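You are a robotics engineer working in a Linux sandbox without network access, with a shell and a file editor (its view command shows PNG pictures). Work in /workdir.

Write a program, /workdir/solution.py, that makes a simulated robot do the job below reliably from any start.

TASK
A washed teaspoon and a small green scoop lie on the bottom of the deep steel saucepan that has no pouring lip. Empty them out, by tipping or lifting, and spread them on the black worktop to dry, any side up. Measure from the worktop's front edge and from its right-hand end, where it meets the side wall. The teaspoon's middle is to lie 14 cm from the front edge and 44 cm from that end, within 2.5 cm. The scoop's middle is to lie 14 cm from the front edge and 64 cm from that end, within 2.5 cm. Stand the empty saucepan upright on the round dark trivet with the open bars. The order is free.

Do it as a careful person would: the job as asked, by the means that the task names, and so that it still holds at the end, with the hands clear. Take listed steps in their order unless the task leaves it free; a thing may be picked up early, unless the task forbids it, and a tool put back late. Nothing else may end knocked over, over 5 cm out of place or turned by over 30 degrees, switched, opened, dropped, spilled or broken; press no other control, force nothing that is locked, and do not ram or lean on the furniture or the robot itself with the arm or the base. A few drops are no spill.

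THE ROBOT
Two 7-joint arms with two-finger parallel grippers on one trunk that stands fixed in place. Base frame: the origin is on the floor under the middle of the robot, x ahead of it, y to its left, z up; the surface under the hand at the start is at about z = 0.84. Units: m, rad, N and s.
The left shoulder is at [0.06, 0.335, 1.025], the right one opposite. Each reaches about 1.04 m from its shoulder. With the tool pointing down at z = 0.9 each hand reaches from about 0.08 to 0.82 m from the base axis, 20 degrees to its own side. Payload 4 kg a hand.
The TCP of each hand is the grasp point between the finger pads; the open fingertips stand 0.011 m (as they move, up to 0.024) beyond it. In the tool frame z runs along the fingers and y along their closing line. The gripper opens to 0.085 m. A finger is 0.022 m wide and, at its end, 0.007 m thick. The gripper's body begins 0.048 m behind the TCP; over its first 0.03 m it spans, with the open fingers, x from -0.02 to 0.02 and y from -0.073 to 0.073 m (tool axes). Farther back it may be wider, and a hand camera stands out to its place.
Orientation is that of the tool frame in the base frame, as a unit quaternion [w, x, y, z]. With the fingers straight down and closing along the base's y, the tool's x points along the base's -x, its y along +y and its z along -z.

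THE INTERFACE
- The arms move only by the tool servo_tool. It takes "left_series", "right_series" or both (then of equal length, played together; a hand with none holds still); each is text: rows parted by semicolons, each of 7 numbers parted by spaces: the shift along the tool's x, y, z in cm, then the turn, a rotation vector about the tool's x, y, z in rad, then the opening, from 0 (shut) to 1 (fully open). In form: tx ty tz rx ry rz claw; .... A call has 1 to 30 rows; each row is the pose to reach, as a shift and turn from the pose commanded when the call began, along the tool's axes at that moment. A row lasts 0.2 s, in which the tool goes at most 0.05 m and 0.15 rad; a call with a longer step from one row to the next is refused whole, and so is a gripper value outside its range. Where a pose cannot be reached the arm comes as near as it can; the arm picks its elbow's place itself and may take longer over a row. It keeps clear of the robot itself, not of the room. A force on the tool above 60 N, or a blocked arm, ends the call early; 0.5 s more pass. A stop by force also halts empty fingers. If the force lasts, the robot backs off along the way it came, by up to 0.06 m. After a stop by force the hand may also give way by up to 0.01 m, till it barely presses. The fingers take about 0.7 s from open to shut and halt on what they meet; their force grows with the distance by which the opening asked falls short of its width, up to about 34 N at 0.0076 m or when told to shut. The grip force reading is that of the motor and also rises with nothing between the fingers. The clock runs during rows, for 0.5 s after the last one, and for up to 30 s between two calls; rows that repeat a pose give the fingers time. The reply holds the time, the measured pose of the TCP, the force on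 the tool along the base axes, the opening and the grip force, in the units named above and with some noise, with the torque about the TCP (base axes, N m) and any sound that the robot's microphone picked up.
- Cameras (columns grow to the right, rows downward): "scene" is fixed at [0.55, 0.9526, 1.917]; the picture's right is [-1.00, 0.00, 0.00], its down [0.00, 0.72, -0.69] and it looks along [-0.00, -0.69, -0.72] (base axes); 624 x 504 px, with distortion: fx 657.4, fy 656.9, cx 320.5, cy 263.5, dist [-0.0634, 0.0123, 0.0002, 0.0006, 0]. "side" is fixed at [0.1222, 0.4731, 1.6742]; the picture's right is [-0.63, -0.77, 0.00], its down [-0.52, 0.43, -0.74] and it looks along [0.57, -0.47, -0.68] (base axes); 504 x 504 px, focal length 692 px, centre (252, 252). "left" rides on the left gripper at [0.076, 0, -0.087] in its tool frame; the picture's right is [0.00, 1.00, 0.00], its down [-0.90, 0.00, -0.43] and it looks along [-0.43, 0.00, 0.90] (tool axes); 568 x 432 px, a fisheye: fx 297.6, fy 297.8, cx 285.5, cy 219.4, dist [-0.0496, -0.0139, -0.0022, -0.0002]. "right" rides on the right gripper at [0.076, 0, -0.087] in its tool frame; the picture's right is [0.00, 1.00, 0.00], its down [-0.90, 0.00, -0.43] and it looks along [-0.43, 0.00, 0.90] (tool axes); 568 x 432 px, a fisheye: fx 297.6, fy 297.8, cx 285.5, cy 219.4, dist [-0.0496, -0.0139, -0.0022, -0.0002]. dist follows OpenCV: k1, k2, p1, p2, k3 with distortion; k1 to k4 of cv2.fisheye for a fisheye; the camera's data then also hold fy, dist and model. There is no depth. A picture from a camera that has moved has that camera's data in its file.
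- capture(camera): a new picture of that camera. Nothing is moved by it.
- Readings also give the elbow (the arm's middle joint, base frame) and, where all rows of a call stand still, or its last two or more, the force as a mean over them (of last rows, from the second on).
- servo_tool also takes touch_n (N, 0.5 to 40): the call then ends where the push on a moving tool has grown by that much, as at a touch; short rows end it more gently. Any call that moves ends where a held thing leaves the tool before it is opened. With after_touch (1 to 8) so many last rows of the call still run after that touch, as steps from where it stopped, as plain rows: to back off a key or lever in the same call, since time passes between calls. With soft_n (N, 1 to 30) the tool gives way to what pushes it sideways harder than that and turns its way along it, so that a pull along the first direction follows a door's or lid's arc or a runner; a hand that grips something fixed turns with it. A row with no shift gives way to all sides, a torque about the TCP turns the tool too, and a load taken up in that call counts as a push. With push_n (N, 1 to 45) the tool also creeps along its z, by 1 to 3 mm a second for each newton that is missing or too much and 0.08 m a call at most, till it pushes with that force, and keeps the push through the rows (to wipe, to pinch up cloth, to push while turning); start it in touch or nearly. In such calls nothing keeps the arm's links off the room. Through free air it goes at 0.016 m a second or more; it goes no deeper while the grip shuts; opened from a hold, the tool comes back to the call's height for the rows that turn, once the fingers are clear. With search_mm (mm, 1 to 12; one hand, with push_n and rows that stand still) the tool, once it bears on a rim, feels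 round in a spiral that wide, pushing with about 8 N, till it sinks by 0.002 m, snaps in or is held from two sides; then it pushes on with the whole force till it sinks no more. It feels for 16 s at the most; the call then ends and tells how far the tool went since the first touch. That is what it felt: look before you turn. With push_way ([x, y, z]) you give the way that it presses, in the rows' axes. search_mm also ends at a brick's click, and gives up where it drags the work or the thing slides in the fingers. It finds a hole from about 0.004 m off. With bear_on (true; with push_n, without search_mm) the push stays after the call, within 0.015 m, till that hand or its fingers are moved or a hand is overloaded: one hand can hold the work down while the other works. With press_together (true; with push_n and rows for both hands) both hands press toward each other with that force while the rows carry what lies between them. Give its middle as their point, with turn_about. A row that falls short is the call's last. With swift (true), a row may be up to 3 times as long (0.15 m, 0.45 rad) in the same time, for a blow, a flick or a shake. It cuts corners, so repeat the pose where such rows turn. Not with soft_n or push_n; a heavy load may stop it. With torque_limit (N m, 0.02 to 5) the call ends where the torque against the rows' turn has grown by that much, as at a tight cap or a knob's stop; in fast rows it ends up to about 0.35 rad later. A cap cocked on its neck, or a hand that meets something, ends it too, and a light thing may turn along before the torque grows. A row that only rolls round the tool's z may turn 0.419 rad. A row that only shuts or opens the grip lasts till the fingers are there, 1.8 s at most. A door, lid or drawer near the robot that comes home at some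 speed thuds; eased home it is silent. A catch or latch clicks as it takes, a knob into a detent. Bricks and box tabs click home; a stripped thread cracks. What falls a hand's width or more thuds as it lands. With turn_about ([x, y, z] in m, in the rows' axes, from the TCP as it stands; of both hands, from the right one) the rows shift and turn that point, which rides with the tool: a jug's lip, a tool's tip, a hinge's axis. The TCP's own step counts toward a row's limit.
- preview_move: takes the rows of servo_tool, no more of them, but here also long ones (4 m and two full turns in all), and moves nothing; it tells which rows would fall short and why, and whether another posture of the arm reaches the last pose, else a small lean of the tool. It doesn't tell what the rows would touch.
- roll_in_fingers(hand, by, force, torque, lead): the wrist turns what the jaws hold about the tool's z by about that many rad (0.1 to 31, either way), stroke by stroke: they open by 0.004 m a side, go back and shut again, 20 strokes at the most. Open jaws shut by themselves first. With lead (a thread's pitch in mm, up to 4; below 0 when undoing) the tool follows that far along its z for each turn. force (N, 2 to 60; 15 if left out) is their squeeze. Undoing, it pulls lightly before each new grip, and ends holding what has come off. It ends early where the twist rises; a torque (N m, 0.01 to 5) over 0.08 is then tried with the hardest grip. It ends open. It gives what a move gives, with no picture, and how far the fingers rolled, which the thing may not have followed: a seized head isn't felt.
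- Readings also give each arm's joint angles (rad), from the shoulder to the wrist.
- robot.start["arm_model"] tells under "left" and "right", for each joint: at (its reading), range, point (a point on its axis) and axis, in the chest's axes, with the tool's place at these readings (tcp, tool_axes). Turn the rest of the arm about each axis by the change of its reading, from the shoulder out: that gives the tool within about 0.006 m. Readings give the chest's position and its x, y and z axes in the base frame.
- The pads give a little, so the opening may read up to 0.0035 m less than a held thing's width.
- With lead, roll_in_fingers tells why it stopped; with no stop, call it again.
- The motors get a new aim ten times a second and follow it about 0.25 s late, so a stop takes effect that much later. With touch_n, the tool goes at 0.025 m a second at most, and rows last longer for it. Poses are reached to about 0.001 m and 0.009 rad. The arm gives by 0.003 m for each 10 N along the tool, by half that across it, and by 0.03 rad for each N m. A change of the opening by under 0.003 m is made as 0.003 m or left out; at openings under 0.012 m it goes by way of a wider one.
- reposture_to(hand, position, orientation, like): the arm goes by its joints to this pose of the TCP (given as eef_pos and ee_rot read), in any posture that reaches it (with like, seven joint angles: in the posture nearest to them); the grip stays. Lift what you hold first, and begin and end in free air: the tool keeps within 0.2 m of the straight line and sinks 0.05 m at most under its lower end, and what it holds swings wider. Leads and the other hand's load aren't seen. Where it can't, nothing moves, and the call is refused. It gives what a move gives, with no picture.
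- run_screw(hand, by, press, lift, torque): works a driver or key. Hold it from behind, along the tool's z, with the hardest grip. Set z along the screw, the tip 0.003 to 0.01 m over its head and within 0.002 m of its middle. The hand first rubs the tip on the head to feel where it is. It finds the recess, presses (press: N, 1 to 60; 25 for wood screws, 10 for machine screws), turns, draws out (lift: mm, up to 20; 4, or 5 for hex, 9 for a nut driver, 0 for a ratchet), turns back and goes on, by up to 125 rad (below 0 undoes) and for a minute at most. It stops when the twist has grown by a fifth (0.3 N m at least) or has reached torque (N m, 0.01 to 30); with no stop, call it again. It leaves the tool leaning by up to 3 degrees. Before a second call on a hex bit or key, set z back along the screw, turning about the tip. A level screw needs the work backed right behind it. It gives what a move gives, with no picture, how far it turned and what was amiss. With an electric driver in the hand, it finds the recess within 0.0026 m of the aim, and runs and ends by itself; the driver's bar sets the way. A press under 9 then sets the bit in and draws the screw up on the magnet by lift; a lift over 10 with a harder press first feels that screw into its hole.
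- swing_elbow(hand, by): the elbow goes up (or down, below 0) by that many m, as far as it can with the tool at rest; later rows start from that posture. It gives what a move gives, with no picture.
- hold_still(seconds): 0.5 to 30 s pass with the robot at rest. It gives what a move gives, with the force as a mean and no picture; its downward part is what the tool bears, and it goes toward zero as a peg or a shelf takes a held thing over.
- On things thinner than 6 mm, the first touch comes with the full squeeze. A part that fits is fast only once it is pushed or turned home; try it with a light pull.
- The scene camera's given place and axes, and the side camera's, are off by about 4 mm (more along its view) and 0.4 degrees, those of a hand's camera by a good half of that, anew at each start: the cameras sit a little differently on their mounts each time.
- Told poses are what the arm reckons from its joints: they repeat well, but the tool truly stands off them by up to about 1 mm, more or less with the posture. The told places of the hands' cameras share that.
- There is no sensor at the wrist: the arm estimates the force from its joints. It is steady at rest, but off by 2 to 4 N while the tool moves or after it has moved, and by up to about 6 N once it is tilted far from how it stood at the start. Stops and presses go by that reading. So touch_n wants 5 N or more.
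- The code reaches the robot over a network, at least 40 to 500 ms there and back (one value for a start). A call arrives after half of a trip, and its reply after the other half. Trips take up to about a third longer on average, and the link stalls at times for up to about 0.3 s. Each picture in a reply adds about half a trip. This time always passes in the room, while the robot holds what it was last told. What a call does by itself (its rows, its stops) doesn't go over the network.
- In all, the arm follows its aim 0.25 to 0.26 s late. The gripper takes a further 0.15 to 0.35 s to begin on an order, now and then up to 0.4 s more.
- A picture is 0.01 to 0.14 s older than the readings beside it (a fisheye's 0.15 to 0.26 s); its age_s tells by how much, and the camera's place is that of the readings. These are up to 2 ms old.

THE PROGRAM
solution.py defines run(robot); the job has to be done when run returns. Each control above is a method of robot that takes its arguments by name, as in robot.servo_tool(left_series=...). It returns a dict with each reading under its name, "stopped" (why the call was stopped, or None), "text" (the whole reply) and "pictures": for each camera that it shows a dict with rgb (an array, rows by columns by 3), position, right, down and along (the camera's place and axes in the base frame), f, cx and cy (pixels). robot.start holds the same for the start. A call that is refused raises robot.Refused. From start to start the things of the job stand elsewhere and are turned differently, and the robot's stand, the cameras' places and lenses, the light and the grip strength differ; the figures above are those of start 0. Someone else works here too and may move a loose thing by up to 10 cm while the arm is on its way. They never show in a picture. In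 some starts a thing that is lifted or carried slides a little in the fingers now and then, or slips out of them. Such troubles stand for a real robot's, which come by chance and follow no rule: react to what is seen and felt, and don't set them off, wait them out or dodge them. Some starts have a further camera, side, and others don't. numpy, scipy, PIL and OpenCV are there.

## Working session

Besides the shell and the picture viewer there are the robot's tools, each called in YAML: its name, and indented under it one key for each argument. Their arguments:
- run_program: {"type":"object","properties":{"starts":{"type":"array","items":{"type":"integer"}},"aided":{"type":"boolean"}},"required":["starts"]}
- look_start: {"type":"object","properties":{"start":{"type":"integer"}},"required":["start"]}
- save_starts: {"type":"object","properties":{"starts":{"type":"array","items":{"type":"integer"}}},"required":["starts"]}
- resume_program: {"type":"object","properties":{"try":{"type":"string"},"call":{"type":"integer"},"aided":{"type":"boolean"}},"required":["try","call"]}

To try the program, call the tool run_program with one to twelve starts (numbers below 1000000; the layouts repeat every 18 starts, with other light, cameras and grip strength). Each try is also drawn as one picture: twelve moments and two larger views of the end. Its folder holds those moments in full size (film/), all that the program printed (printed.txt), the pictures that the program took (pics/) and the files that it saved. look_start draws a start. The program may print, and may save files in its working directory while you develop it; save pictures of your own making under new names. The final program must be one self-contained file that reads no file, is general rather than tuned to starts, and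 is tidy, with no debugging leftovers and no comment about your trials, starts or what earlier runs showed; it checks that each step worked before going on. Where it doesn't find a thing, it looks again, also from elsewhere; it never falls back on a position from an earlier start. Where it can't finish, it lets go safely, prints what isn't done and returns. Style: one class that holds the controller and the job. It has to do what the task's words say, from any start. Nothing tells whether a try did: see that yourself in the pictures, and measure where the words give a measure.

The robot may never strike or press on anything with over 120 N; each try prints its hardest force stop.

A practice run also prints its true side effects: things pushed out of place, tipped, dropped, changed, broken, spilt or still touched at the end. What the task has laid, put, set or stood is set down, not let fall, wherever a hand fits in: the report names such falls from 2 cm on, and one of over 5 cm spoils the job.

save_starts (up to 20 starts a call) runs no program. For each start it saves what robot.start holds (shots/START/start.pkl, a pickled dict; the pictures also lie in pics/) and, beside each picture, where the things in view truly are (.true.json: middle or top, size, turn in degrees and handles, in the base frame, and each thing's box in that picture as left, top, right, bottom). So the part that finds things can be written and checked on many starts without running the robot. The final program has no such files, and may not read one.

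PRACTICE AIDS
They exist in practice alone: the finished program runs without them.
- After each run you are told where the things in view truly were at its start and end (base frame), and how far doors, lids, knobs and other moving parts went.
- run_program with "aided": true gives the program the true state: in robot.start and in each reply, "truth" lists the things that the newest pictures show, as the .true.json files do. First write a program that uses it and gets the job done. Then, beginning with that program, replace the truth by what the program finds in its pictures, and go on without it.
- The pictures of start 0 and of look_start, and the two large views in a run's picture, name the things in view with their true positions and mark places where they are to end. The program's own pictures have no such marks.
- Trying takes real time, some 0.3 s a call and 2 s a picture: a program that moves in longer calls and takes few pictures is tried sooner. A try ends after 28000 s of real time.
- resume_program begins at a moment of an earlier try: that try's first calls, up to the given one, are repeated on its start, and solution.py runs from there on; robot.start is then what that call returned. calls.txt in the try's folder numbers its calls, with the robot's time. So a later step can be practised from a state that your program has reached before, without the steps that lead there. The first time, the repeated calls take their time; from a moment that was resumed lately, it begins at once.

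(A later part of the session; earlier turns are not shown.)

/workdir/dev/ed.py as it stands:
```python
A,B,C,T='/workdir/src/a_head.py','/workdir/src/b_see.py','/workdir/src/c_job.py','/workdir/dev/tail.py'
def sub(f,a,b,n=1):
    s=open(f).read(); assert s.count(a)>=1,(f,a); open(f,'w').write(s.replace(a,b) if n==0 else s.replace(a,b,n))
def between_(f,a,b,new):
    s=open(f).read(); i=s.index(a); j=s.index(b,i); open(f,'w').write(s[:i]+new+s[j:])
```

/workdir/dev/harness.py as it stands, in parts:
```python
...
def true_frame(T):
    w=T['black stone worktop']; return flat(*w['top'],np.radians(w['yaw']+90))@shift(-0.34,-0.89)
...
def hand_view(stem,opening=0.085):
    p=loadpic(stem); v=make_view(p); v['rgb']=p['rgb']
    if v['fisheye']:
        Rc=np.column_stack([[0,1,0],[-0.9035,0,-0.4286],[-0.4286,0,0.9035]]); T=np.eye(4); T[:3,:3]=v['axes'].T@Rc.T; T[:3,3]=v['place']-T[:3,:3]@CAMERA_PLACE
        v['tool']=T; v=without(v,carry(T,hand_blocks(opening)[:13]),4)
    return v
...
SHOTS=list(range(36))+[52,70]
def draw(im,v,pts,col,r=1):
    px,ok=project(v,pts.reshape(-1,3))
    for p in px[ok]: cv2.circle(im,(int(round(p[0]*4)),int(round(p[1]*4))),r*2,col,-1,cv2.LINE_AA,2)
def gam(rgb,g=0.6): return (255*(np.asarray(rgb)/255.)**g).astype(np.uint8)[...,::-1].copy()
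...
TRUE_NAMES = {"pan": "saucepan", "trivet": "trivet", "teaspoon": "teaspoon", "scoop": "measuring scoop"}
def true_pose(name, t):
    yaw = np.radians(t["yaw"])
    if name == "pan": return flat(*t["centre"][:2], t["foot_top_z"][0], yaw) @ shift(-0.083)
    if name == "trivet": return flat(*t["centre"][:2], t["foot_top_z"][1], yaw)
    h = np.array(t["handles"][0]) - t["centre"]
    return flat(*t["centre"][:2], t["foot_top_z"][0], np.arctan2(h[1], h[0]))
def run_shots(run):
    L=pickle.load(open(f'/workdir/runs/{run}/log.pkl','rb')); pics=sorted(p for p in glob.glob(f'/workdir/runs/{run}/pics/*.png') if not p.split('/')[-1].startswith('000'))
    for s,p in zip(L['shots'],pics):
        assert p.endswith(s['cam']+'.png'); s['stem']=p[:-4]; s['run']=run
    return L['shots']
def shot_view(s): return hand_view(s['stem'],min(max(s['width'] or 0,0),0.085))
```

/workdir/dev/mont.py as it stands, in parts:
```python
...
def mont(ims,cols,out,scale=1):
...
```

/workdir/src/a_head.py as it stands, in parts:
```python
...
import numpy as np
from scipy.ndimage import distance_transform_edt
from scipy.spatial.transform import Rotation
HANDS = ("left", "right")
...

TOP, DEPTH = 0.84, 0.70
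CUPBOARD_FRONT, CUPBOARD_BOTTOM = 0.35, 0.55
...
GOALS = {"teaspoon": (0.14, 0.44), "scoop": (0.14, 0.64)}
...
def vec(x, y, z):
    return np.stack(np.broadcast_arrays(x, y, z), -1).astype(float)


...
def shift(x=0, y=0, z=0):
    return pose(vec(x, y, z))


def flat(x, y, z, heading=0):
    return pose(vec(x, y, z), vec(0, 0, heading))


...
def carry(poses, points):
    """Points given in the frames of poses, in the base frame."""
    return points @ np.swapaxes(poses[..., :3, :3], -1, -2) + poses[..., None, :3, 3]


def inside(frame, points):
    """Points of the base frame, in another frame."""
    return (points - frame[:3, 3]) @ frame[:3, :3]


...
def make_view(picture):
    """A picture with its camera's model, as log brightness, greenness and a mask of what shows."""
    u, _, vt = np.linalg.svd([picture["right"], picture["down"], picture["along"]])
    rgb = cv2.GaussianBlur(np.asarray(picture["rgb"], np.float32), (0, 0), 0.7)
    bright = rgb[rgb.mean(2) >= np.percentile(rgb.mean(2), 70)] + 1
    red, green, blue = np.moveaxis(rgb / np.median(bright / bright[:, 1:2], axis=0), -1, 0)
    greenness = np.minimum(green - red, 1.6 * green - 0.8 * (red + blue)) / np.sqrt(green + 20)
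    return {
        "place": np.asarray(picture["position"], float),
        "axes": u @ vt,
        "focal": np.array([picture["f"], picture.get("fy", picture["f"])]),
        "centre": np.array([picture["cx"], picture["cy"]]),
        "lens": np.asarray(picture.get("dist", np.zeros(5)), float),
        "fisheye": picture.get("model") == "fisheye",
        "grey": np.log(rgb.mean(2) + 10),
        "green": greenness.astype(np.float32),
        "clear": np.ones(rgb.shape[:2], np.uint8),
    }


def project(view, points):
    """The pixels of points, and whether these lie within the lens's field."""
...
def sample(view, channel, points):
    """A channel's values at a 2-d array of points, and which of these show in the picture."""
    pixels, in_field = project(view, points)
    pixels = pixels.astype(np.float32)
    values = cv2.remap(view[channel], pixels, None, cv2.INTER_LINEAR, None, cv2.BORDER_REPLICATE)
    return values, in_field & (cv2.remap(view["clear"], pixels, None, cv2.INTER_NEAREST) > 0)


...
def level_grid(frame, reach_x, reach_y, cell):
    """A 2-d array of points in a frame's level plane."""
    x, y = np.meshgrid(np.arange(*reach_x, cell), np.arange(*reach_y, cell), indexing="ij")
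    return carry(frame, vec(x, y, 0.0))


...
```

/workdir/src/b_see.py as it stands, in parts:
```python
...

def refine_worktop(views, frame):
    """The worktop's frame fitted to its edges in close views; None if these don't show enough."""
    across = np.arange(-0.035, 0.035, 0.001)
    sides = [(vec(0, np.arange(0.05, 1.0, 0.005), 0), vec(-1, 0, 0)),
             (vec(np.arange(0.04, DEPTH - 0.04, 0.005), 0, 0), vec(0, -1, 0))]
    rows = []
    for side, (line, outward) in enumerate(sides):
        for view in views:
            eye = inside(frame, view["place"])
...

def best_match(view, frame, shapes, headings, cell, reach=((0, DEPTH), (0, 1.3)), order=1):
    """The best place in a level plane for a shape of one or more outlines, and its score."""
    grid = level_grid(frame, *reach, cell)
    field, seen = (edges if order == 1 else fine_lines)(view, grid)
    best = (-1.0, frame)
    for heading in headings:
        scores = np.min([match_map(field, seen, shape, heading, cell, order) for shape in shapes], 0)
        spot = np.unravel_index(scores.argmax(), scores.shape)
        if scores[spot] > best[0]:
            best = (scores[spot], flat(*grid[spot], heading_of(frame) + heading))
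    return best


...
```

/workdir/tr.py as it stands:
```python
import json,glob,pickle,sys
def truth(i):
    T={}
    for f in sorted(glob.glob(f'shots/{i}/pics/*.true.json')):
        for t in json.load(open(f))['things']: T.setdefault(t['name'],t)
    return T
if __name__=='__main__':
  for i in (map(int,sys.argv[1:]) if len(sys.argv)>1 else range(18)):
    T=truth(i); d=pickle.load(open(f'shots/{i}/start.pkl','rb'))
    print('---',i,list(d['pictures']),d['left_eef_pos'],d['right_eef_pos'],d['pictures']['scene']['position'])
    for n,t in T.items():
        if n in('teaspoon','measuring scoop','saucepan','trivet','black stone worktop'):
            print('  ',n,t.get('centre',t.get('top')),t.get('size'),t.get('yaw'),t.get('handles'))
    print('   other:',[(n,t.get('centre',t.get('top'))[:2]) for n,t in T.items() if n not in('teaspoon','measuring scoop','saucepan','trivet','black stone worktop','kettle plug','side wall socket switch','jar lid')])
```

```bash
cd /workdir && cat dev/mont.py && cat > dev/e7.py <<'EOF'
exec(open('/workdir/dev/harness.py').read())
ims=[]
for run in ['018_start1','018_start3','018_start6','018_start10']:
    for s in run_shots(run):
        if s['why'].startswith('look/find_pan'):
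            v=shot_view(s); T=s['truth']
            if 'saucepan' not in T: continue
            p=true_pose('pan',T['saucepan']); 
            print(run,s['n'],s['cam'],p[:3,3].round(3),T['saucepan']['tilt'],'trivet' in T and T['trivet']['centre'], s['places']['trivet'][:3,3].round(3), (v['place']-p[:3,3]).round(2))
            if p[2,3]>0.85:
                im=gam(v['rgb']); c=project(v,p[:3,3][None])[0][0].astype(int)
                x0=int(np.clip(c[0]-130,0,568-260)); y0=int(np.clip(c[1]-130,0,432-230))
                ims.append(cv2.resize(im[y0:y0+230,x0:x0+260],None,fx=2,fy=2,interpolation=cv2.INTER_CUBIC))
print(len(ims))
ims=ims[:6]
while len(ims)%3: ims.append(np.zeros_like(ims[0]))
cv2.imwrite('/tmp/m.png',np.vstack([np.hstack(ims[i:i+3]) for i in range(0,len(ims),3)]))
EOF
python3 dev/e7.py
```

```text
import cv2,sys,numpy as np
def mont(ims,cols,out,scale=1):
    ims=[cv2.resize(i,None,fx=scale,fy=scale,interpolation=cv2.INTER_CUBIC if scale>1 else cv2.INTER_AREA) if scale!=1 else i for i in ims]
    h=max(i.shape[0] for i in ims);w=max(i.shape[1] for i in ims)
    rows=(len(ims)+cols-1)//cols
    W=np.zeros((rows*(h+2),cols*(w+2),3),np.uint8)+128
    for k,i in enumerate(ims):
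        if i.ndim==2:i=np.dstack([i]*3)
        W[k//cols*(h+2):k//cols*(h+2)+i.shape[0],k%cols*(w+2):k%cols*(w+2)+i.shape[1]]=i
    cv2.imwrite(out,W)
if __name__=='__main__':
    mont([cv2.imread(f) for f in sys.argv[4:]],int(sys.argv[1]),sys.argv[3],float(sys.argv[2]))
def loadpic(stem):
    import json
    d=json.load(open(stem+'.json')); d['rgb']=cv2.imread(stem+'.png')[...,::-1].copy(); return d
018_start1 96 right [ 0.991 -0.163  0.858] 0 [0.991, -0.166, 0.849] [ 0.991 -0.162  0.858] [-0.18  0.11  0.25]
018_start3 83 left [0.705 0.056 0.84 ] 0 [0.856, -0.252, 0.849] [ 0.855 -0.249  0.858] [-0.11  0.18  0.26]
018_start3 116 right [ 0.857 -0.248  0.858] 0 [0.856, -0.252, 0.849] [ 0.855 -0.249  0.858] [-0.15  0.15  0.25]
018_start6 146 right [ 0.991 -0.084  0.858] 0 [0.992, -0.082, 0.849] [ 0.991 -0.085  0.858] [-0.21  0.05  0.25]
018_start6 169 left [ 0.991 -0.082  0.858] 0 [0.992, -0.082, 0.849] [ 0.991 -0.085  0.858] [-0.18  0.1   0.25]
018_start6 193 right [ 0.988 -0.083  0.858] 0 [0.992, -0.082, 0.849] [ 0.991 -0.085  0.858] [-0.25 -0.    0.21]
018_start10 106 left [ 0.953 -0.186  0.858] 0 [0.96, -0.186, 0.849] [ 0.96  -0.185  0.858] [-0.15  0.15  0.25]
6
```

View /tmp/m.png

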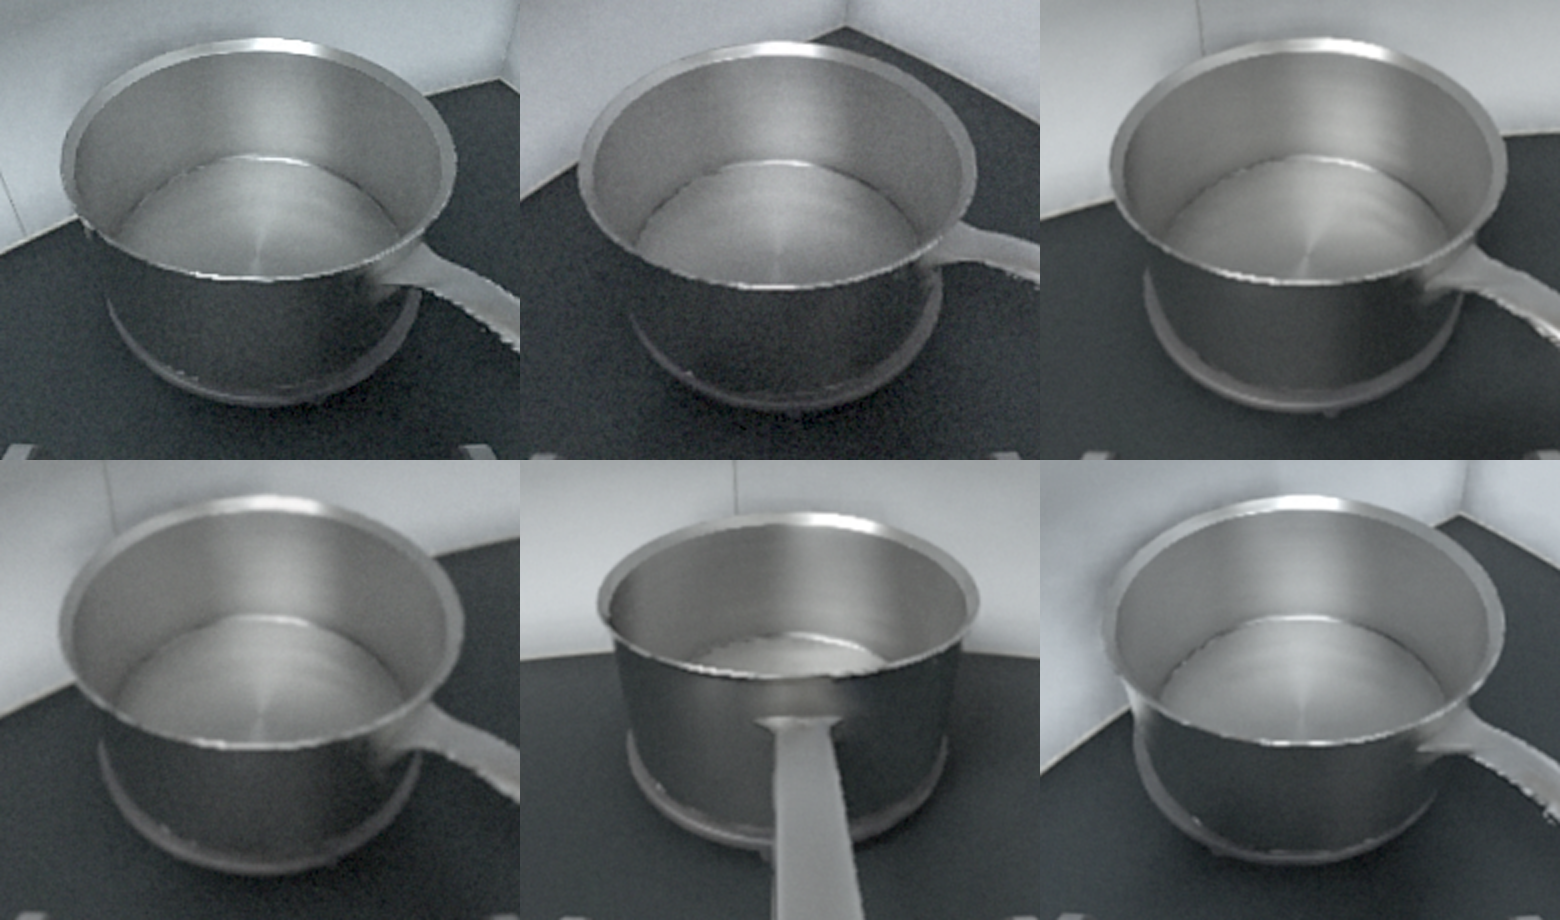

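```bash
cd /workdir && cat dev/tr.py 2>/dev/null | head -20; ls; cat > dev/e8.py <<'EOF'
exec(open('/workdir/dev/harness.py').read())
import re
for run in ['012_start1','012_start2','012_start10','012_start13','012_start16','018_start1','018_start3','018_start6','018_start10']:
    try: S=run_shots(run)
    except Exception as e: print(run,e); continue
    F=true_frame(truth(int(run.split('start')[1])))
    log=[l.strip() for l in open(f'/workdir/runs/{run}/log.txt') if ' fetch ' in l and l.startswith('>')]
    for l in log:
        n=int(re.search(r'#(\d+)',l).group(1)); name='teaspoon' if 'teaspoon' in l else 'scoop'
        nx=[s for s in S if s['n']>n and s['why']=='look/find' and TRUE_NAMES[name] in s['truth']]
        if not nx: continue
        P=true_pose(name,nx[0]['truth'][TRUE_NAMES[name]]); G=F@shift(*GOALS[name])
        print(run,l[2:],'err in own frame',(-inside(P,G[:3,3])[:2]*1000).round(0))
EOF
python3 dev/e8.py
```

```text
__pycache__
build.sh
dev
pics
runs
shots
solution.py
src
start0
tr.py
012_start1 #7 fetch teaspoon/l tilt12 ln-12 o25 w7 gap11 err in own frame [-4. 10.]
012_start1 #42 fetch scoop/l tilt19 ln-18 o46 w28 gap13 err in own frame [-7. -7.]
012_start2 #7 fetch teaspoon/l tilt13 ln-12 o25 w7 gap12 err in own frame [ 212. -223.]
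012_start2 #23 fetch teaspoon/l tilt19 ln-18 o25 w7 gap13 err in own frame [ 207. -184.]
012_start2 #38 fetch teaspoon/l tilt13 ln-6 o47 w5 gap10 err in own frame [ 207. -184.]
012_start2 #48 fetch teaspoon/l tilt13 ln-6 o47 w5 gap7 err in own frame [-0.  3.]
012_start2 #83 fetch scoop/l tilt18 ln-18 o46 w28 gap10 err in own frame [  2. -10.]
012_start10 #8 fetch teaspoon/l tilt6 ln-6 o25 w7 gap13 err in own frame [ 6. -0.]
012_start10 #26 fetch scoop/l tilt12 ln12 o58 w28 gap8 err in own frame [ 5. -4.]
012_start13 #11 fetch teaspoon/r tilt8 ln6 o25 w7 gap11 err in own frame [-2. 10.]
012_start13 #29 fetch scoop/l tilt19 ln18 o46 w28 gap13 err in own frame [2. 1.]
012_start16 #13 fetch teaspoon/r tilt6 ln-6 o25 w7 gap11 err in own frame [ 9. -0.]
012_start16 #31 fetch scoop/r tilt12 ln12 o58 w28 gap8 err in own frame [ -25. -238.]
012_start16 #46 fetch scoop/r tilt27 ln-11 o46 w28 gap11 err in own frame [2. 4.]
018_start1 #7 fetch teaspoon/l tilt12 ln-12 o25 w7 gap11 err in own frame [-3.  6.]
018_start1 #43 fetch scoop/l tilt19 ln-18 o46 w28 gap13 err in own frame [-9. -5.]
018_start3 #7 fetch teaspoon/l tilt6 ln-6 o25 w7 gap10 err in own frame [-3.  4.]
018_start3 #45 fetch scoop/l tilt19 ln-18 o46 w28 gap12 err in own frame [-10.  -7.]
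018_start6 #8 fetch teaspoon/l tilt12 ln-12 o25 w7 gap11 err in own frame [ 9. -6.]
018_start6 #98 fetch scoop/l tilt19 ln-18 o46 w28 gap13 err in own frame [10.  9.]
018_start10 #10 fetch teaspoon/l tilt6 ln-6 o25 w7 gap12 err in own frame [5. 1.]
018_start10 #28 fetch scoop/l tilt12 ln12 o58 w28 gap8 err in own frame [ 6. -2.]
```

```bash
cd /workdir && cat tr.py | head; cat > dev/e8.py <<'EOF'
exec(open('/workdir/dev/harness.py').read())
import re
for run in sys.argv[1:]:
    S=run_shots(run); W=S[-1]['worktop']
    F=true_frame(truth(int(run.split('start')[1])%18 if int(run.split('start')[1]) not in SHOTS else int(run.split('start')[1])))
    t=pickle.load(open(f'/workdir/runs/{run}/log.pkl','rb'))['start_truth']; F=true_frame({x['name']:x for x in t})
    print(run,'frame err at goals',[(inside(F,(W@shift(*GOALS[n]))[:3,3])[:2]*1000-np.array(GOALS[n])*1000).round(0) for n in GOALS])
    log=[l.strip() for l in open(f'/workdir/runs/{run}/log.txt') if ' fetch ' in l and l.startswith('>')]
    for l in log:
        n=int(re.search(r'#(\d+)',l).group(1)); name='teaspoon' if 'teaspoon' in l else 'scoop'
        nx=[s for s in S if s['n']>n and s['why']=='look/find' and TRUE_NAMES[name] in s['truth']]
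        if not nx: continue
        P=true_pose(name,nx[0]['truth'][TRUE_NAMES[name]]); G=W@shift(*GOALS[name])
        print('   ',l[2:],'err in own frame',(-inside(P,G[:3,3])[:2]*1000).round(0))
EOF
python3 dev/e8.py 018_start1 018_start3 018_start6 018_start10 012_start2 012_start13 012_start16
```

```text
import json,glob,pickle,sys
def truth(i):
    T={}
    for f in sorted(glob.glob(f'shots/{i}/pics/*.true.json')):
        for t in json.load(open(f))['things']: T.setdefault(t['name'],t)
    return T
if __name__=='__main__':
  for i in (map(int,sys.argv[1:]) if len(sys.argv)>1 else range(18)):
    T=truth(i); d=pickle.load(open(f'shots/{i}/start.pkl','rb'))
    print('---',i,list(d['pictures']),d['left_eef_pos'],d['right_eef_pos'],d['pictures']['scene']['position'])
018_start1 frame err at goals [array([-6.,  2.]), array([-9.,  2.])]
    #7 fetch teaspoon/l tilt12 ln-12 o25 w7 gap11 err in own frame [-5.  0.]
    #43 fetch scoop/l tilt19 ln-18 o46 w28 gap13 err in own frame [-1. -0.]
018_start3 frame err at goals [array([-4., -0.]), array([-7., -0.])]
    #7 fetch teaspoon/l tilt6 ln-6 o25 w7 gap10 err in own frame [-3. -0.]
    #45 fetch scoop/l tilt19 ln-18 o46 w28 gap12 err in own frame [-6. -0.]
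018_start6 frame err at goals [array([7., 5.]), array([10.,  5.])]
    #8 fetch teaspoon/l tilt12 ln-12 o25 w7 gap11 err in own frame [4. 1.]
    #98 fetch scoop/l tilt19 ln-18 o46 w28 gap13 err in own frame [-1.  8.]
018_start10 frame err at goals [array([-1.,  3.]), array([-3.,  3.])]
    #10 fetch teaspoon/l tilt6 ln-6 o25 w7 gap12 err in own frame [2. 0.]
    #28 fetch scoop/l tilt12 ln12 o58 w28 gap8 err in own frame [ 4. -6.]
012_start2 frame err at goals [array([-6., -0.]), array([-9., -0.])]
    #7 fetch teaspoon/l tilt13 ln-12 o25 w7 gap12 err in own frame [ 213. -230.]
    #23 fetch teaspoon/l tilt19 ln-18 o25 w7 gap13 err in own frame [ 208. -190.]
    #38 fetch teaspoon/l tilt13 ln-6 o47 w5 gap10 err in own frame [ 208. -190.]
    #48 fetch teaspoon/l tilt13 ln-6 o47 w5 gap7 err in own frame [ 1. -3.]
    #83 fetch scoop/l tilt18 ln-18 o46 w28 gap10 err in own frame [ 1. -1.]
012_start13 frame err at goals [array([-1.,  6.]), array([-4.,  6.])]
    #11 fetch teaspoon/r tilt8 ln6 o25 w7 gap11 err in own frame [-7.  7.]
    #29 fetch scoop/l tilt19 ln18 o46 w28 gap13 err in own frame [-4. -3.]
012_start16 frame err at goals [array([-0.,  4.]), array([-1.,  4.])]
    #13 fetch teaspoon/r tilt6 ln-6 o25 w7 gap11 err in own frame [ 5. -1.]
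    #31 fetch scoop/r tilt12 ln12 o58 w28 gap8 err in own frame [ -29. -238.]
    #46 fetch scoop/r tilt27 ln-11 o46 w28 gap11 err in own frame [-2.  5.]
```

```bash
cd /workdir && cat > dev/e9.py <<'EOF'
exec(open('/workdir/dev/harness.py').read())
def edge_rows(view,frame,maxd=0.65):
    across = np.arange(-0.035, 0.035, 0.001)
    sides = [(vec(0, np.arange(0.05, 1.0, 0.005), 0), vec(-1, 0, 0)),(vec(np.arange(0.04, DEPTH - 0.04, 0.005), 0, 0), vec(0, -1, 0))]
    out=[]
    for side, (line, outward) in enumerate(sides):
        eye = inside(frame, view["place"])
        if eye @ outward > -0.02: out.append('outside'); continue
        grey, seen = sample(view, "grey", carry(frame, line[:, None] + across[:, None] * outward))
        grey = cv2.blur(grey, (1, 5)); rise = np.gradient(np.exp(grey), axis=1); found = rise[:, 6:-6].argmax(1) + 6
        index = np.arange(len(line)); distance = np.linalg.norm(line - eye, axis=1)
        good = seen.all(1) & (grey[index, found + 4] > grey[index, found - 4] + 0.15); good &= distance < maxd
        s=line[:,1-side]; o=across[found]*1000
        out.append(' '.join(f"{a:.1f}:{np.median(o[good&(s>=a)&(s<a+0.1)]):.0f}" for a in np.arange(0,1,0.1) if (good&(s>=a)&(s<a+0.1)).sum()>5))
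    return eye.round(2),out
for run in sys.argv[1:]:
    S=run_shots(run); t=pickle.load(open(f'/workdir/runs/{run}/log.pkl','rb'))['start_truth']; F=true_frame({x['name']:x for x in t})
    print(run)
    for c in HANDS: print('  0',c,*edge_rows(hand_view(f'/workdir/runs/{run}/pics/000_{c}'),F))
    for k,s in enumerate(S):
        if s['why'].startswith('look') and (k<4 or inside(F,shot_view(s)['place'])[0]<0.22 and k<12): print('  ',s['n'],s['cam'],*edge_rows(shot_view(s),F))
EOF
python3 dev/e9.py 018_start1 018_start6 018_start3 012_start13
```

```text
018_start1
  0 left [-0.06  0.68  0.4 ] ['outside', '']
  0 right [-0.05  0.31  0.37] ['outside', '0.0:-1 0.1:-2 0.2:-2']
   3 right [0.12 0.3  0.4 ] ['0.0:0 0.1:0 0.3:20 0.4:12', '0.4:-8 0.5:-8']
   5 right [0.5  0.3  0.26] ['', '0.5:-5 0.6:-5']
   7 right [0.31 0.6  0.3 ] ['0.6:-3 0.7:-3 0.8:-2', '']
   24 left [0.13 0.44 0.26] ['0.2:-6 0.3:-6', '']
   59 left [0.13 0.64 0.26] ['0.3:-5 0.4:-4 0.6:-3', '']
018_start6
  0 left [-0.13  0.65  0.44] ['outside', '']
  0 right [-0.11  0.4   0.42] ['outside', '0.0:-6 0.1:-6']
   3 right [0.12 0.3  0.4 ] ['0.0:-3 0.1:-3 0.3:20', '0.4:0']
   5 right [0.49 0.34 0.24] ['', '']
   8 left [0.33 0.65 0.33] ['0.3:4 0.4:4', '']
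   24 left [0.15 0.45 0.26] ['0.2:2 0.3:1 0.4:1 0.5:1', '']
018_start3
  0 left [-0.09  0.72  0.46] ['outside', '']
  0 right [0.01 0.38 0.37] ['outside', '0.0:0 0.1:0 0.2:0 0.3:-1']
   3 right [0.12 0.3  0.4 ] ['0.0:-1 0.1:-1', '0.4:-6 0.5:-7']
   5 right [0.47 0.27 0.27] ['', '0.5:-5 0.6:-5']
   7 right [0.34 0.66 0.32] ['0.8:-1 0.9:-1', '']
   26 left [0.13 0.44 0.26] ['0.2:3 0.3:3 0.4:3', '']
   61 left [0.13 0.64 0.26] ['0.3:0 0.4:0 0.5:0 0.6:1 0.7:1', '']
012_start13
  0 left [0.03 0.67 0.42] ['0.2:1 0.3:1 0.4:1 0.5:19 0.6:28 0.7:3 0.8:7 0.9:8', '']
  0 right [0.12 0.41 0.34] ['', '0.1:-6 0.2:-7 0.3:-8 0.4:-9']
   3 right [0.12 0.31 0.4 ] ['0.0:-3 0.1:-2 0.2:20', '0.4:-10']
   7 right [0.56 0.38 0.27] ['', '']
   11 right [0.33 0.65 0.3 ] ['0.7:-5 0.8:-4', '']
   27 right [0.14 0.45 0.26] ['0.4:24 0.5:25 0.6:25', '']
   48 left [0.14 0.65 0.26] ['0.4:0 0.5:28 0.6:28', '']
```

```bash
cd /workdir && cat > dev/e10.py <<'EOF'
exec(open('/workdir/dev/harness.py').read())
ims=[]
for run,ns in [('018_start1',(3,59)),('018_start6',(3,)),('012_start13',(3,27,48))]:
    S=run_shots(run); t=pickle.load(open(f'/workdir/runs/{run}/log.pkl','rb'))['start_truth']; F=true_frame({x['name']:x for x in t})
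    for s in S:
        if s['n'] in ns:
            v=shot_view(s); im=gam(v['rgb'])
            draw(im,v,carry(F,vec(0,np.arange(0,1.2,0.05),0)),(0,0,255),2); draw(im,v,carry(F,vec(np.arange(0,0.7,0.05),0,0)),(0,255,0),2)
            ims.append(im)
mont(ims,3,'/tmp/m.png')
EOF
python3 dev/e10.py
```

```text
(no output)
```

View /tmp/m.png

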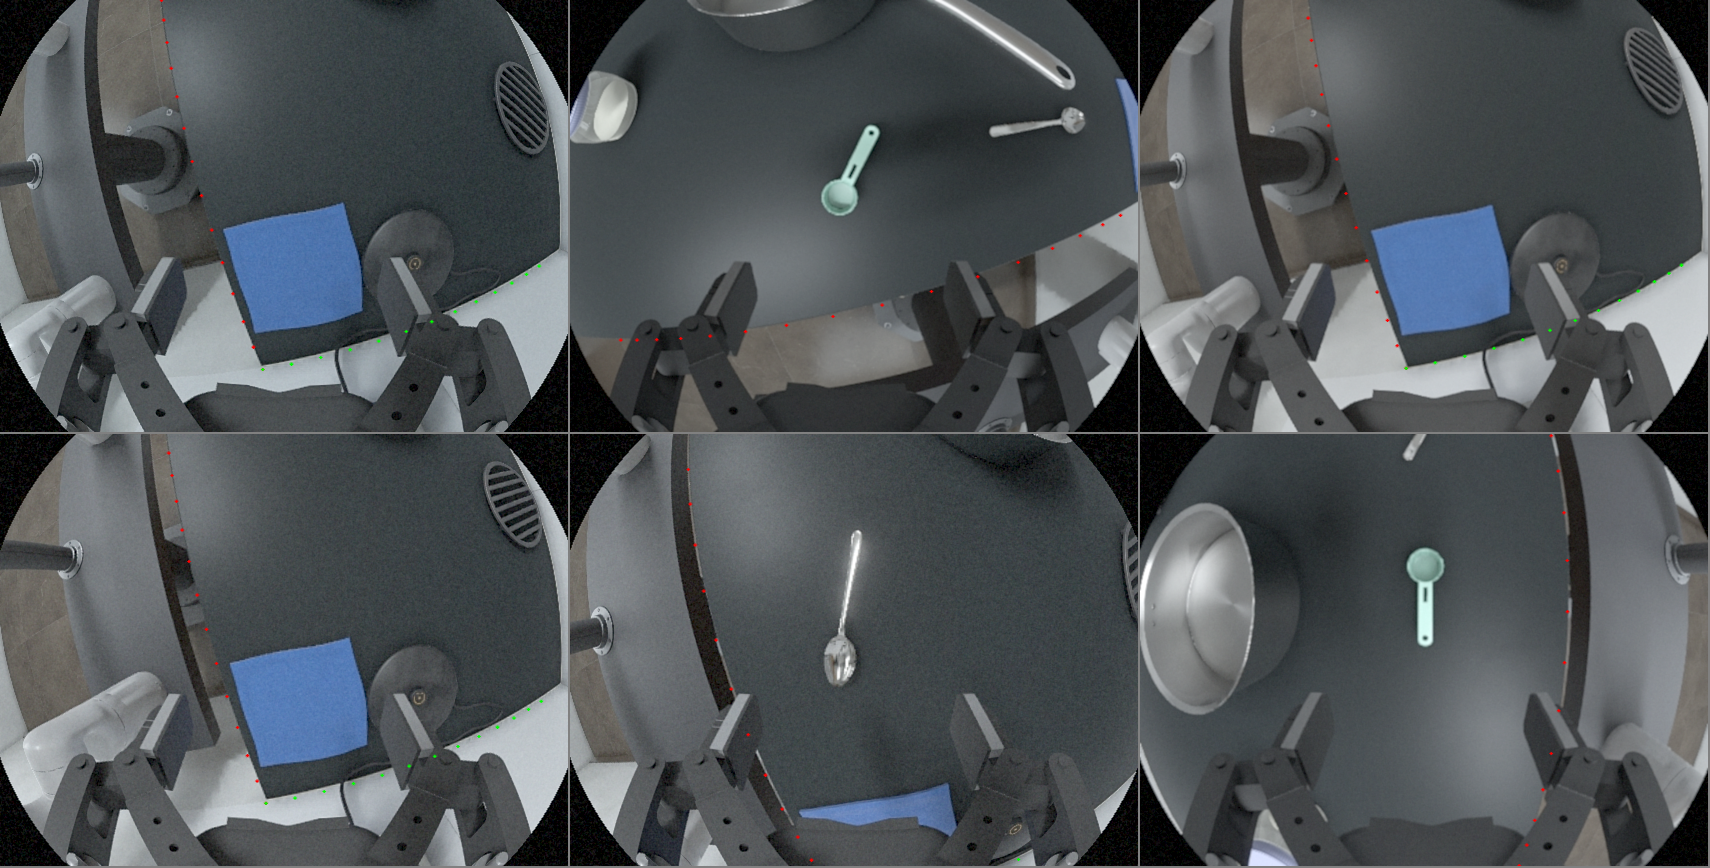

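```bash
cd /workdir && cat > /tmp/ed1.py <<'EOF'
exec(open('/workdir/dev/ed.py').read())
sub(A,'from scipy.ndimage import distance_transform_edt','from scipy.ndimage import distance_transform_edt, maximum_filter1d')
sub(A,'''        "grey": np.log(rgb.mean(2) + 10),''','''        "colour": rgb + 10,
        "grey": np.log(rgb.mean(2) + 10),''')
sub(A,'TOP, DEPTH = 0.84, 0.70','TOP, DEPTH, WALL_JOINT = 0.84, 0.70, 0.003')
between_(B,'def refine_worktop','def best_match','''def edge_offsets(view, frame, line, outward):
    """The points of a line at which a view shows the worktop's colour end, and how far out it does."""
    across = np.arange(-0.03, 0.03, 0.001)
    colour, seen = sample(view, "colour", carry(frame, line[:, None] + across[:, None] * outward))
    shown = seen.all(1) & (np.linalg.norm(carry(frame, line) - view["place"], axis=1) < 0.6)
    # From outside, the slab's face shows, and its lower edge is not the one to measure from.
    if not shown.any() or inside(frame, view["place"]) @ outward > -0.02:
        return line[:0], across[:0]
    colour = cv2.blur(colour, (1, 11))
    steps = np.linalg.norm(colour[:, 4:] - colour[:, :-4], axis=-1)
    inner = colour[:, :-4].mean(-1)
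    dark = inner < 2 * np.percentile(inner[shown, 0], 30)
    ends = dark & (steps > 0.25 * inner) & (steps == maximum_filter1d(steps, 7, axis=1))
    shown &= ends.any(1)
    return line[shown], across[2 + ends[shown].argmax(1)]


def refine_worktop(views, frame):
    """The worktop's frame fitted to its edges in close views; None if these don't show enough."""
    sides = [(vec(0, np.arange(0.05, 1.0, 0.002), 0), vec(-1, 0, 0)),
             (vec(np.arange(0.04, DEPTH - 0.04, 0.002), WALL_JOINT, 0), vec(0, -1, 0))]
    rows = [(*outward[:2], np.cross(point, outward)[2], offset) for line, outward in sides
            for view in views for point, offset in zip(*edge_offsets(view, frame, line, outward))]
    terms, offsets = np.split(np.reshape(rows, (-1, 4)), [3], axis=1)
    fit = np.zeros((3, 1))
    for scale in (0.02, 0.01, 0.007, 0.005, 0.005, 0.005):
        weights = 1 / (1 + ((terms @ fit - offsets) / scale) ** 2)
        fit = np.linalg.lstsq(terms * weights, offsets * weights, rcond=None)[0]
    front, end, lever = terms[np.abs(terms @ fit - offsets)[:, 0] < 0.005].T
    if min(np.sum((front != 0) & (np.abs(lever - 0.54) < 0.25)), np.sum(end != 0)) < 60:
        return None
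    return frame @ flat(fit[0, 0], fit[1, 0], 0, fit[2, 0])


''')
EOF
python3 /tmp/ed1.py && cat > dev/e9.py <<'EOF'
exec(open('/workdir/dev/harness.py').read())
def edge_rows(view,frame):
    sides = [(vec(0, np.arange(0.05, 1.0, 0.002), 0), vec(-1, 0, 0)),(vec(np.arange(0.04, DEPTH - 0.04, 0.002), WALL_JOINT, 0), vec(0, -1, 0))]
    out=[]
    for side, (line, outward) in enumerate(sides):
        p,o=edge_offsets(view,frame,line,outward); s=p[:,1-side]; o=o*1000
        out.append(' '.join(f"{a:.1f}:{np.median(o[(s>=a)&(s<a+0.1)]):.0f}" for a in np.arange(0,1,0.1) if ((s>=a)&(s<a+0.1)).sum()>12))
    return inside(frame, view["place"]).round(2),out
rng=np.random.default_rng(0)
for run in sys.argv[1:]:
    S=run_shots(run); t=pickle.load(open(f'/workdir/runs/{run}/log.pkl','rb'))['start_truth']; F=true_frame({x['name']:x for x in t})
    print(run); V=[hand_view(f'/workdir/runs/{run}/pics/000_{c}') for c in HANDS]
    for v in V: print('  0',*edge_rows(v,F))
    for k,s in enumerate(S):
        if s['why'].startswith('look') and (k<1 or inside(F,shot_view(s)['place'])[0]<0.22 and len(V)<5): V.append(shot_view(s)); print('  ',s['n'],s['cam'],*edge_rows(V[-1],F))
    for n in (3,4,5):
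        W=refine_worktop(V[:n],F@flat(*rng.normal(0,0.006,2),0,rng.normal(0,0.008)))
        print('   ->',n,W is not None and [(inside(F,(W@shift(*GOALS[n]))[:3,3])[:2]*1000-np.array(GOALS[n])*1000).round(0) for n in GOALS])
EOF
python3 dev/e9.py 018_start1 018_start6 018_start3 018_start10 012_start13 012_start2 012_start16
```

```text
018_start1
  0 [-0.06  0.68  0.4 ] ['', '']
  0 [-0.05  0.31  0.37] ['', '0.0:1 0.1:1 0.2:-14']
   3 right [0.12 0.3  0.4 ] ['0.0:-11 0.1:-15 0.2:-16 0.3:1 0.4:-1 0.5:-2 0.6:2', '0.1:-27 0.4:-16']
   24 left [0.13 0.44 0.26] ['0.2:-6 0.3:-6 0.4:-5 0.5:-4', '']
   59 left [0.13 0.64 0.26] ['0.3:-5 0.4:-4 0.5:-3 0.6:-3 0.7:-2', '']
   -> 3 [array([3., 3.]), array([-5.,  3.])]
   -> 4 [array([3., 1.]), array([-3.,  1.])]
   -> 5 False
018_start6
  0 [-0.13  0.65  0.44] ['', '']
  0 [-0.11  0.4   0.42] ['', '']
   3 right [0.12 0.3  0.4 ] ['0.0:-15 0.1:-18 0.2:-19 0.3:-3 0.4:-6 0.5:-2 0.6:-3', '0.1:-19 0.4:-7']
   24 left [0.15 0.45 0.26] ['0.2:2 0.3:1 0.4:1 0.5:1', '']
   114 left [0.15 0.65 0.26] ['0.5:2 0.6:1 0.7:0 0.8:-1 0.9:-2', '']
   -> 3 False
   -> 4 False
   -> 5 False
018_start3
  0 [-0.09  0.72  0.46] ['', '']
  0 [0.01 0.38 0.37] ['', '0.1:-17 0.2:-11']
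   3 right [0.12 0.3  0.4 ] ['0.0:-12 0.1:-16 0.2:-17 0.3:0 0.4:-2 0.5:-2', '0.1:-24 0.4:-14']
   26 left [0.13 0.44 0.26] ['0.2:3 0.3:3 0.4:3', '']
   61 left [0.13 0.64 0.26] ['0.3:0 0.4:0 0.5:0 0.6:1 0.7:1', '']
   -> 3 False
   -> 4 False
   -> 5 [array([-1., 14.]), array([-0., 14.])]
018_start10
  0 [-0.04  0.73  0.41] ['', '']
  0 [0.01 0.34 0.36] ['', '0.1:-20 0.2:-16 0.3:-14']
   3 right [0.12 0.3  0.4 ] ['0.0:-14 0.1:-17 0.2:-18 0.3:-2 0.4:-3 0.5:-3', '0.4:-15']
   26 left [0.14 0.44 0.26] ['0.2:-1 0.3:-1 0.4:-0', '']
   46 left [0.14 0.64 0.26] ['0.4:0 0.5:0 0.6:0 0.7:0', '']
   -> 3 [array([ 6., 11.]), array([-0., 11.])]
   -> 4 [array([ 2., 17.]), array([ 3., 17.])]
   -> 5 [array([ 1., 16.]), array([ 1., 16.])]
012_start13
  0 [0.03 0.67 0.42] ['0.2:1 0.3:1 0.4:1 0.5:4 0.6:4 0.7:3', '']
  0 [0.12 0.41 0.34] ['', '0.1:-23 0.2:-19 0.3:-17']
   3 right [0.12 0.31 0.4 ] ['0.0:-14 0.1:-17 0.2:-18 0.3:0 0.4:-3 0.5:-3 0.6:-2', '0.4:-17']
   27 right [0.14 0.45 0.26] ['0.4:-1 0.5:1 0.6:1', '']
   48 left [0.14 0.65 0.26] ['0.4:0 0.5:4 0.6:3 0.7:5', '']
   -> 3 [array([-0., 17.]), array([-2., 17.])]
   -> 4 [array([-0., 17.]), array([-2., 17.])]
   -> 5 [array([ 4., 12.]), array([-3., 12.])]
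012_start2
  0 [-0.05  0.71  0.39] ['', '']
  0 [-0.05  0.38  0.38] ['', '0.1:3 0.2:3']
   3 right [0.12 0.3  0.4 ] ['0.0:-10 0.1:-13 0.2:-14 0.3:2 0.4:0 0.5:0', '0.1:-24 0.4:-12']
   64 left [0.13 0.44 0.26] ['0.2:-6 0.3:-7 0.4:-7', '']
   99 left [0.13 0.64 0.26] ['0.3:-6 0.4:-6 0.5:-7 0.6:-6 0.7:-6', '']
   -> 3 [array([1., 2.]), array([-6.,  1.])]
   -> 4 False
   -> 5 False
012_start16
  0 [-0.22  0.68  0.47] ['', '']
  0 [0.12 0.37 0.37] ['0.3:1 0.4:1 0.5:1 0.6:-2 0.8:1', '']
   3 right [0.12 0.3  0.4 ] ['0.0:-11 0.1:-14 0.2:-15 0.3:0 0.4:-1 0.5:-3', '0.0:-1 0.1:-1']
   5 right [0.21 0.25 0.4 ] ['0.0:-10 0.1:-13 0.2:-14 0.4:0', '0.0:-1 0.1:-22']
   29 right [0.14 0.44 0.26] ['0.2:0 0.3:-1 0.4:0 0.5:-1', '']
   -> 3 False
   -> 4 [array([3., 2.]), array([-1.,  2.])]
   -> 5 [array([0., 1.]), array([0., 1.])]
```

```bash
cd /workdir && cat > /tmp/ed1.py <<'EOF'
exec(open('/workdir/dev/ed.py').read())
between_(B,'    colour = cv2.blur(colour, (1, 11))','def refine_worktop','''    colour = cv2.blur(colour, (1, 11))
    inner, steps = colour[:, :-7], np.linalg.norm(colour[:, 7:] - colour[:, 3:-4], axis=-1)
    shade = np.log(inner / np.median(inner[shown, :15], axis=(0, 1)))
    stone = (np.abs(shade.mean(-1)) < 0.6) & (shade.std(-1) < 0.07)
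    steps *= stone & (steps > 0.2 * inner.mean(-1)) & (steps == maximum_filter1d(steps, 7, axis=1))
    shown &= steps.any(1)
    return line[shown], across[5 + steps[shown].argmax(1)]


''')
EOF
python3 /tmp/ed1.py; python3 dev/e9.py 018_start1 018_start6 018_start3 018_start10 012_start13 012_start2 012_start16
```

```text
018_start1
  0 [-0.06  0.68  0.4 ] ['', '']
  0 [-0.05  0.31  0.37] ['', '0.0:1 0.1:1 0.2:1']
   3 right [0.12 0.3  0.4 ] ['', '0.1:-5 0.4:-5']
   24 left [0.13 0.44 0.26] ['0.2:-6 0.3:-6 0.4:-4 0.5:-4', '']
   59 left [0.13 0.64 0.26] ['0.3:-5 0.4:-4 0.5:-3 0.6:-3 0.7:-2', '']
   -> 3 False
   -> 4 [array([ 5., -1.]), array([ 3., -1.])]
   -> 5 [array([ 4., -1.]), array([ 3., -1.])]
018_start6
  0 [-0.13  0.65  0.44] ['', '']
  0 [-0.11  0.4   0.42] ['', '0.0:-3']
   3 right [0.12 0.3  0.4 ] ['0.1:-3', '0.1:2 0.4:3']
   24 left [0.15 0.45 0.26] ['0.2:2 0.3:1 0.4:1 0.5:1', '']
   114 left [0.15 0.65 0.26] ['0.5:2 0.6:1 0.7:0 0.8:-1 0.9:-2', '']
   -> 3 False
   -> 4 False
   -> 5 False
018_start3
  0 [-0.09  0.72  0.46] ['', '']
  0 [0.01 0.38 0.37] ['', '0.0:3 0.1:2 0.2:2']
   3 right [0.12 0.3  0.4 ] ['', '0.1:-2 0.4:-3']
   26 left [0.13 0.44 0.26] ['0.2:3 0.3:3 0.4:4', '']
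   61 left [0.13 0.64 0.26] ['0.3:0 0.4:0 0.5:0 0.6:1 0.7:1', '']
   -> 3 False
   -> 4 [array([-4., -2.]), array([-5., -2.])]
   -> 5 [array([-2., -2.]), array([-1., -2.])]
018_start10
  0 [-0.04  0.73  0.41] ['', '']
  0 [0.01 0.34 0.36] ['', '0.0:0 0.1:0 0.2:-1 0.3:-1']
   3 right [0.12 0.3  0.4 ] ['', '0.4:-4']
   26 left [0.14 0.44 0.26] ['0.2:-1 0.3:-1 0.4:0', '']
   46 left [0.14 0.64 0.26] ['0.4:0 0.5:0 0.6:1 0.7:0', '']
   -> 3 False
   -> 4 [array([1., 1.]), array([-0.,  1.])]
   -> 5 [array([0., 1.]), array([-0.,  1.])]
012_start13
  0 [0.03 0.67 0.42] ['0.2:1 0.3:1 0.4:1 0.5:4 0.6:4 0.7:3 0.8:6 0.9:7', '']
  0 [0.12 0.41 0.34] ['', '0.1:-3 0.2:-4 0.3:-5']
   3 right [0.12 0.31 0.4 ] ['', '0.4:-7']
   27 right [0.14 0.45 0.26] ['0.4:0 0.5:1 0.6:1', '']
   48 left [0.14 0.65 0.26] ['0.4:4 0.5:4 0.6:5 0.7:5', '']
   -> 3 [array([-2.,  4.]), array([-3.,  4.])]
   -> 4 [array([-1.,  4.]), array([-3.,  4.])]
   -> 5 [array([-1.,  3.]), array([-3.,  3.])]
012_start2
  0 [-0.05  0.71  0.39] ['', '']
  0 [-0.05  0.38  0.38] ['', '0.0:3 0.1:3 0.2:3']
   3 right [0.12 0.3  0.4 ] ['', '0.1:-1 0.4:-2']
   64 left [0.13 0.44 0.26] ['0.2:-6 0.3:-7 0.4:-7', '']
   99 left [0.13 0.64 0.26] ['0.3:-6 0.4:-6 0.5:-7 0.6:-6 0.7:-6', '']
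   -> 3 False
   -> 4 [array([ 5., -2.]), array([ 3., -2.])]
   -> 5 [array([ 5., -3.]), array([ 8., -3.])]
012_start16
  0 [-0.22  0.68  0.47] ['', '']
  0 [0.12 0.37 0.37] ['0.3:4 0.4:1 0.5:1 0.6:-2 0.7:1 0.8:1', '']
   3 right [0.12 0.3  0.4 ] ['', '0.0:-1 0.1:-1']
   5 right [0.21 0.25 0.4 ] ['0.1:-13 0.2:-15', '0.0:-1 0.1:-1']
   29 right [0.14 0.44 0.26] ['0.2:0 0.3:-1 0.4:0 0.5:-1', '']
   -> 3 False
   -> 4 [array([-0.,  1.]), array([0., 1.])]
   -> 5 [array([-0.,  1.]), array([-0.,  1.])]
```

```bash
cd /workdir && cat > /tmp/ed1.py <<'EOF'
exec(open('/workdir/dev/ed.py').read())
between_(B,'    colour = cv2.blur(colour, (1, 11))','def refine_worktop','''    top, top_seen = sample(view, "colour", level_grid(frame, (0, 0.45), (0, 1.0), 0.01))
    colour = cv2.blur(colour, (1, 11))
    inner, steps = colour[:, :-7], np.linalg.norm(colour[:, 7:] - colour[:, 3:-4], axis=-1)
    shade = np.log(inner / np.median(top[top_seen], axis=0))
    stone = (np.abs(shade.mean(-1)) < 0.8) & (shade.std(-1) < 0.07)
    steps *= stone & (steps > 0.2 * inner.mean(-1)) & (steps == maximum_filter1d(steps, 7, axis=1))
    shown &= steps.any(1)
    return line[shown], across[5 + steps[shown].argmax(1)]


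''')
EOF
python3 /tmp/ed1.py; python3 dev/e9.py 018_start1 018_start6 018_start3 018_start10 012_start13 012_start2 012_start16 | grep -v "^  0"
```

```text
018_start1
   3 right [0.12 0.3  0.4 ] ['0.0:0 0.1:0 0.2:1 0.3:1 0.4:-1 0.5:2 0.6:2', '0.1:-5 0.4:-5']
   24 left [0.13 0.44 0.26] ['0.2:-6 0.3:-6 0.4:-4 0.5:-4', '']
   59 left [0.13 0.64 0.26] ['0.3:-5 0.4:-4 0.5:-3 0.6:-3 0.7:-2', '']
   -> 3 [array([-1., -1.]), array([-1., -1.])]
   -> 4 [array([ 1., -1.]), array([ 1., -1.])]
   -> 5 [array([ 3., -1.]), array([ 3., -1.])]
018_start6
   3 right [0.12 0.3  0.4 ] ['0.0:-3 0.1:-3 0.2:-2 0.3:-3 0.4:-6 0.5:-3 0.6:-3', '0.1:2 0.4:3']
   24 left [0.15 0.45 0.26] ['0.2:2 0.3:1 0.4:1 0.5:1', '']
   114 left [0.15 0.65 0.26] ['0.5:2 0.6:1 0.7:0 0.8:-1 0.9:-2', '']
   -> 3 False
   -> 4 False
   -> 5 False
018_start3
   3 right [0.12 0.3  0.4 ] ['0.0:-1 0.1:-1 0.2:0 0.3:0 0.4:-2 0.5:-2', '0.1:-2 0.4:-3']
   26 left [0.13 0.44 0.26] ['0.2:3 0.3:3 0.4:4', '']
   61 left [0.13 0.64 0.26] ['0.3:0 0.4:0 0.5:0 0.6:1 0.7:1', '']
   -> 3 [array([ 1., -2.]), array([ 1., -2.])]
   -> 4 [array([-1., -2.]), array([-2., -2.])]
   -> 5 [array([-0., -2.]), array([-1., -2.])]
018_start10
   3 right [0.12 0.3  0.4 ] ['0.0:-3 0.1:-2 0.2:-1 0.3:-2 0.4:-3 0.5:-3 0.6:-3', '0.4:-4']
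   26 left [0.14 0.44 0.26] ['0.2:-1 0.3:-1 0.4:0', '']
   46 left [0.14 0.64 0.26] ['0.4:0 0.5:0 0.6:1 0.7:0', '']
   -> 3 [array([2., 1.]), array([2., 1.])]
   -> 4 [array([2., 1.]), array([2., 1.])]
   -> 5 [array([1., 1.]), array([0., 1.])]
012_start13
   3 right [0.12 0.31 0.4 ] ['0.0:-3 0.1:-2 0.2:-2 0.3:27 0.4:-2 0.5:-3 0.6:-2', '0.4:-7']
   27 right [0.14 0.45 0.26] ['0.4:0 0.5:1 0.6:25', '']
   48 left [0.14 0.65 0.26] ['0.4:5 0.5:4 0.6:5 0.7:5', '']
   -> 3 [array([-1.,  3.]), array([-3.,  3.])]
   -> 4 [array([-1.,  3.]), array([-3.,  3.])]
   -> 5 [array([-0.,  4.]), array([-2.,  4.])]
012_start2
   3 right [0.12 0.3  0.4 ] ['0.0:2 0.1:2 0.2:1 0.3:2 0.4:0 0.5:4', '0.1:-1 0.4:-2']
   64 left [0.13 0.44 0.26] ['0.2:-6 0.3:-7 0.4:-7', '']
   99 left [0.13 0.64 0.26] ['0.3:-6 0.4:-6 0.5:-7 0.6:-6 0.7:-6', '']
   -> 3 [array([-2., -2.]), array([-3., -2.])]
   -> 4 [array([-1., -2.]), array([-1., -2.])]
   -> 5 [array([ 3., -3.]), array([ 6., -3.])]
012_start16
   3 right [0.12 0.3  0.4 ] ['0.0:1 0.1:1 0.2:0 0.3:0 0.4:-3', '0.0:-1 0.1:-1']
   5 right [0.21 0.25 0.4 ] ['0.0:0 0.1:0 0.2:0 0.4:0', '0.0:-1 0.1:-1']
   29 right [0.14 0.44 0.26] ['0.2:0 0.3:-1 0.4:0 0.5:-1', '']
   -> 3 False
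   -> 4 [array([0., 1.]), array([0., 1.])]
   -> 5 [array([0., 1.]), array([0., 1.])]
```

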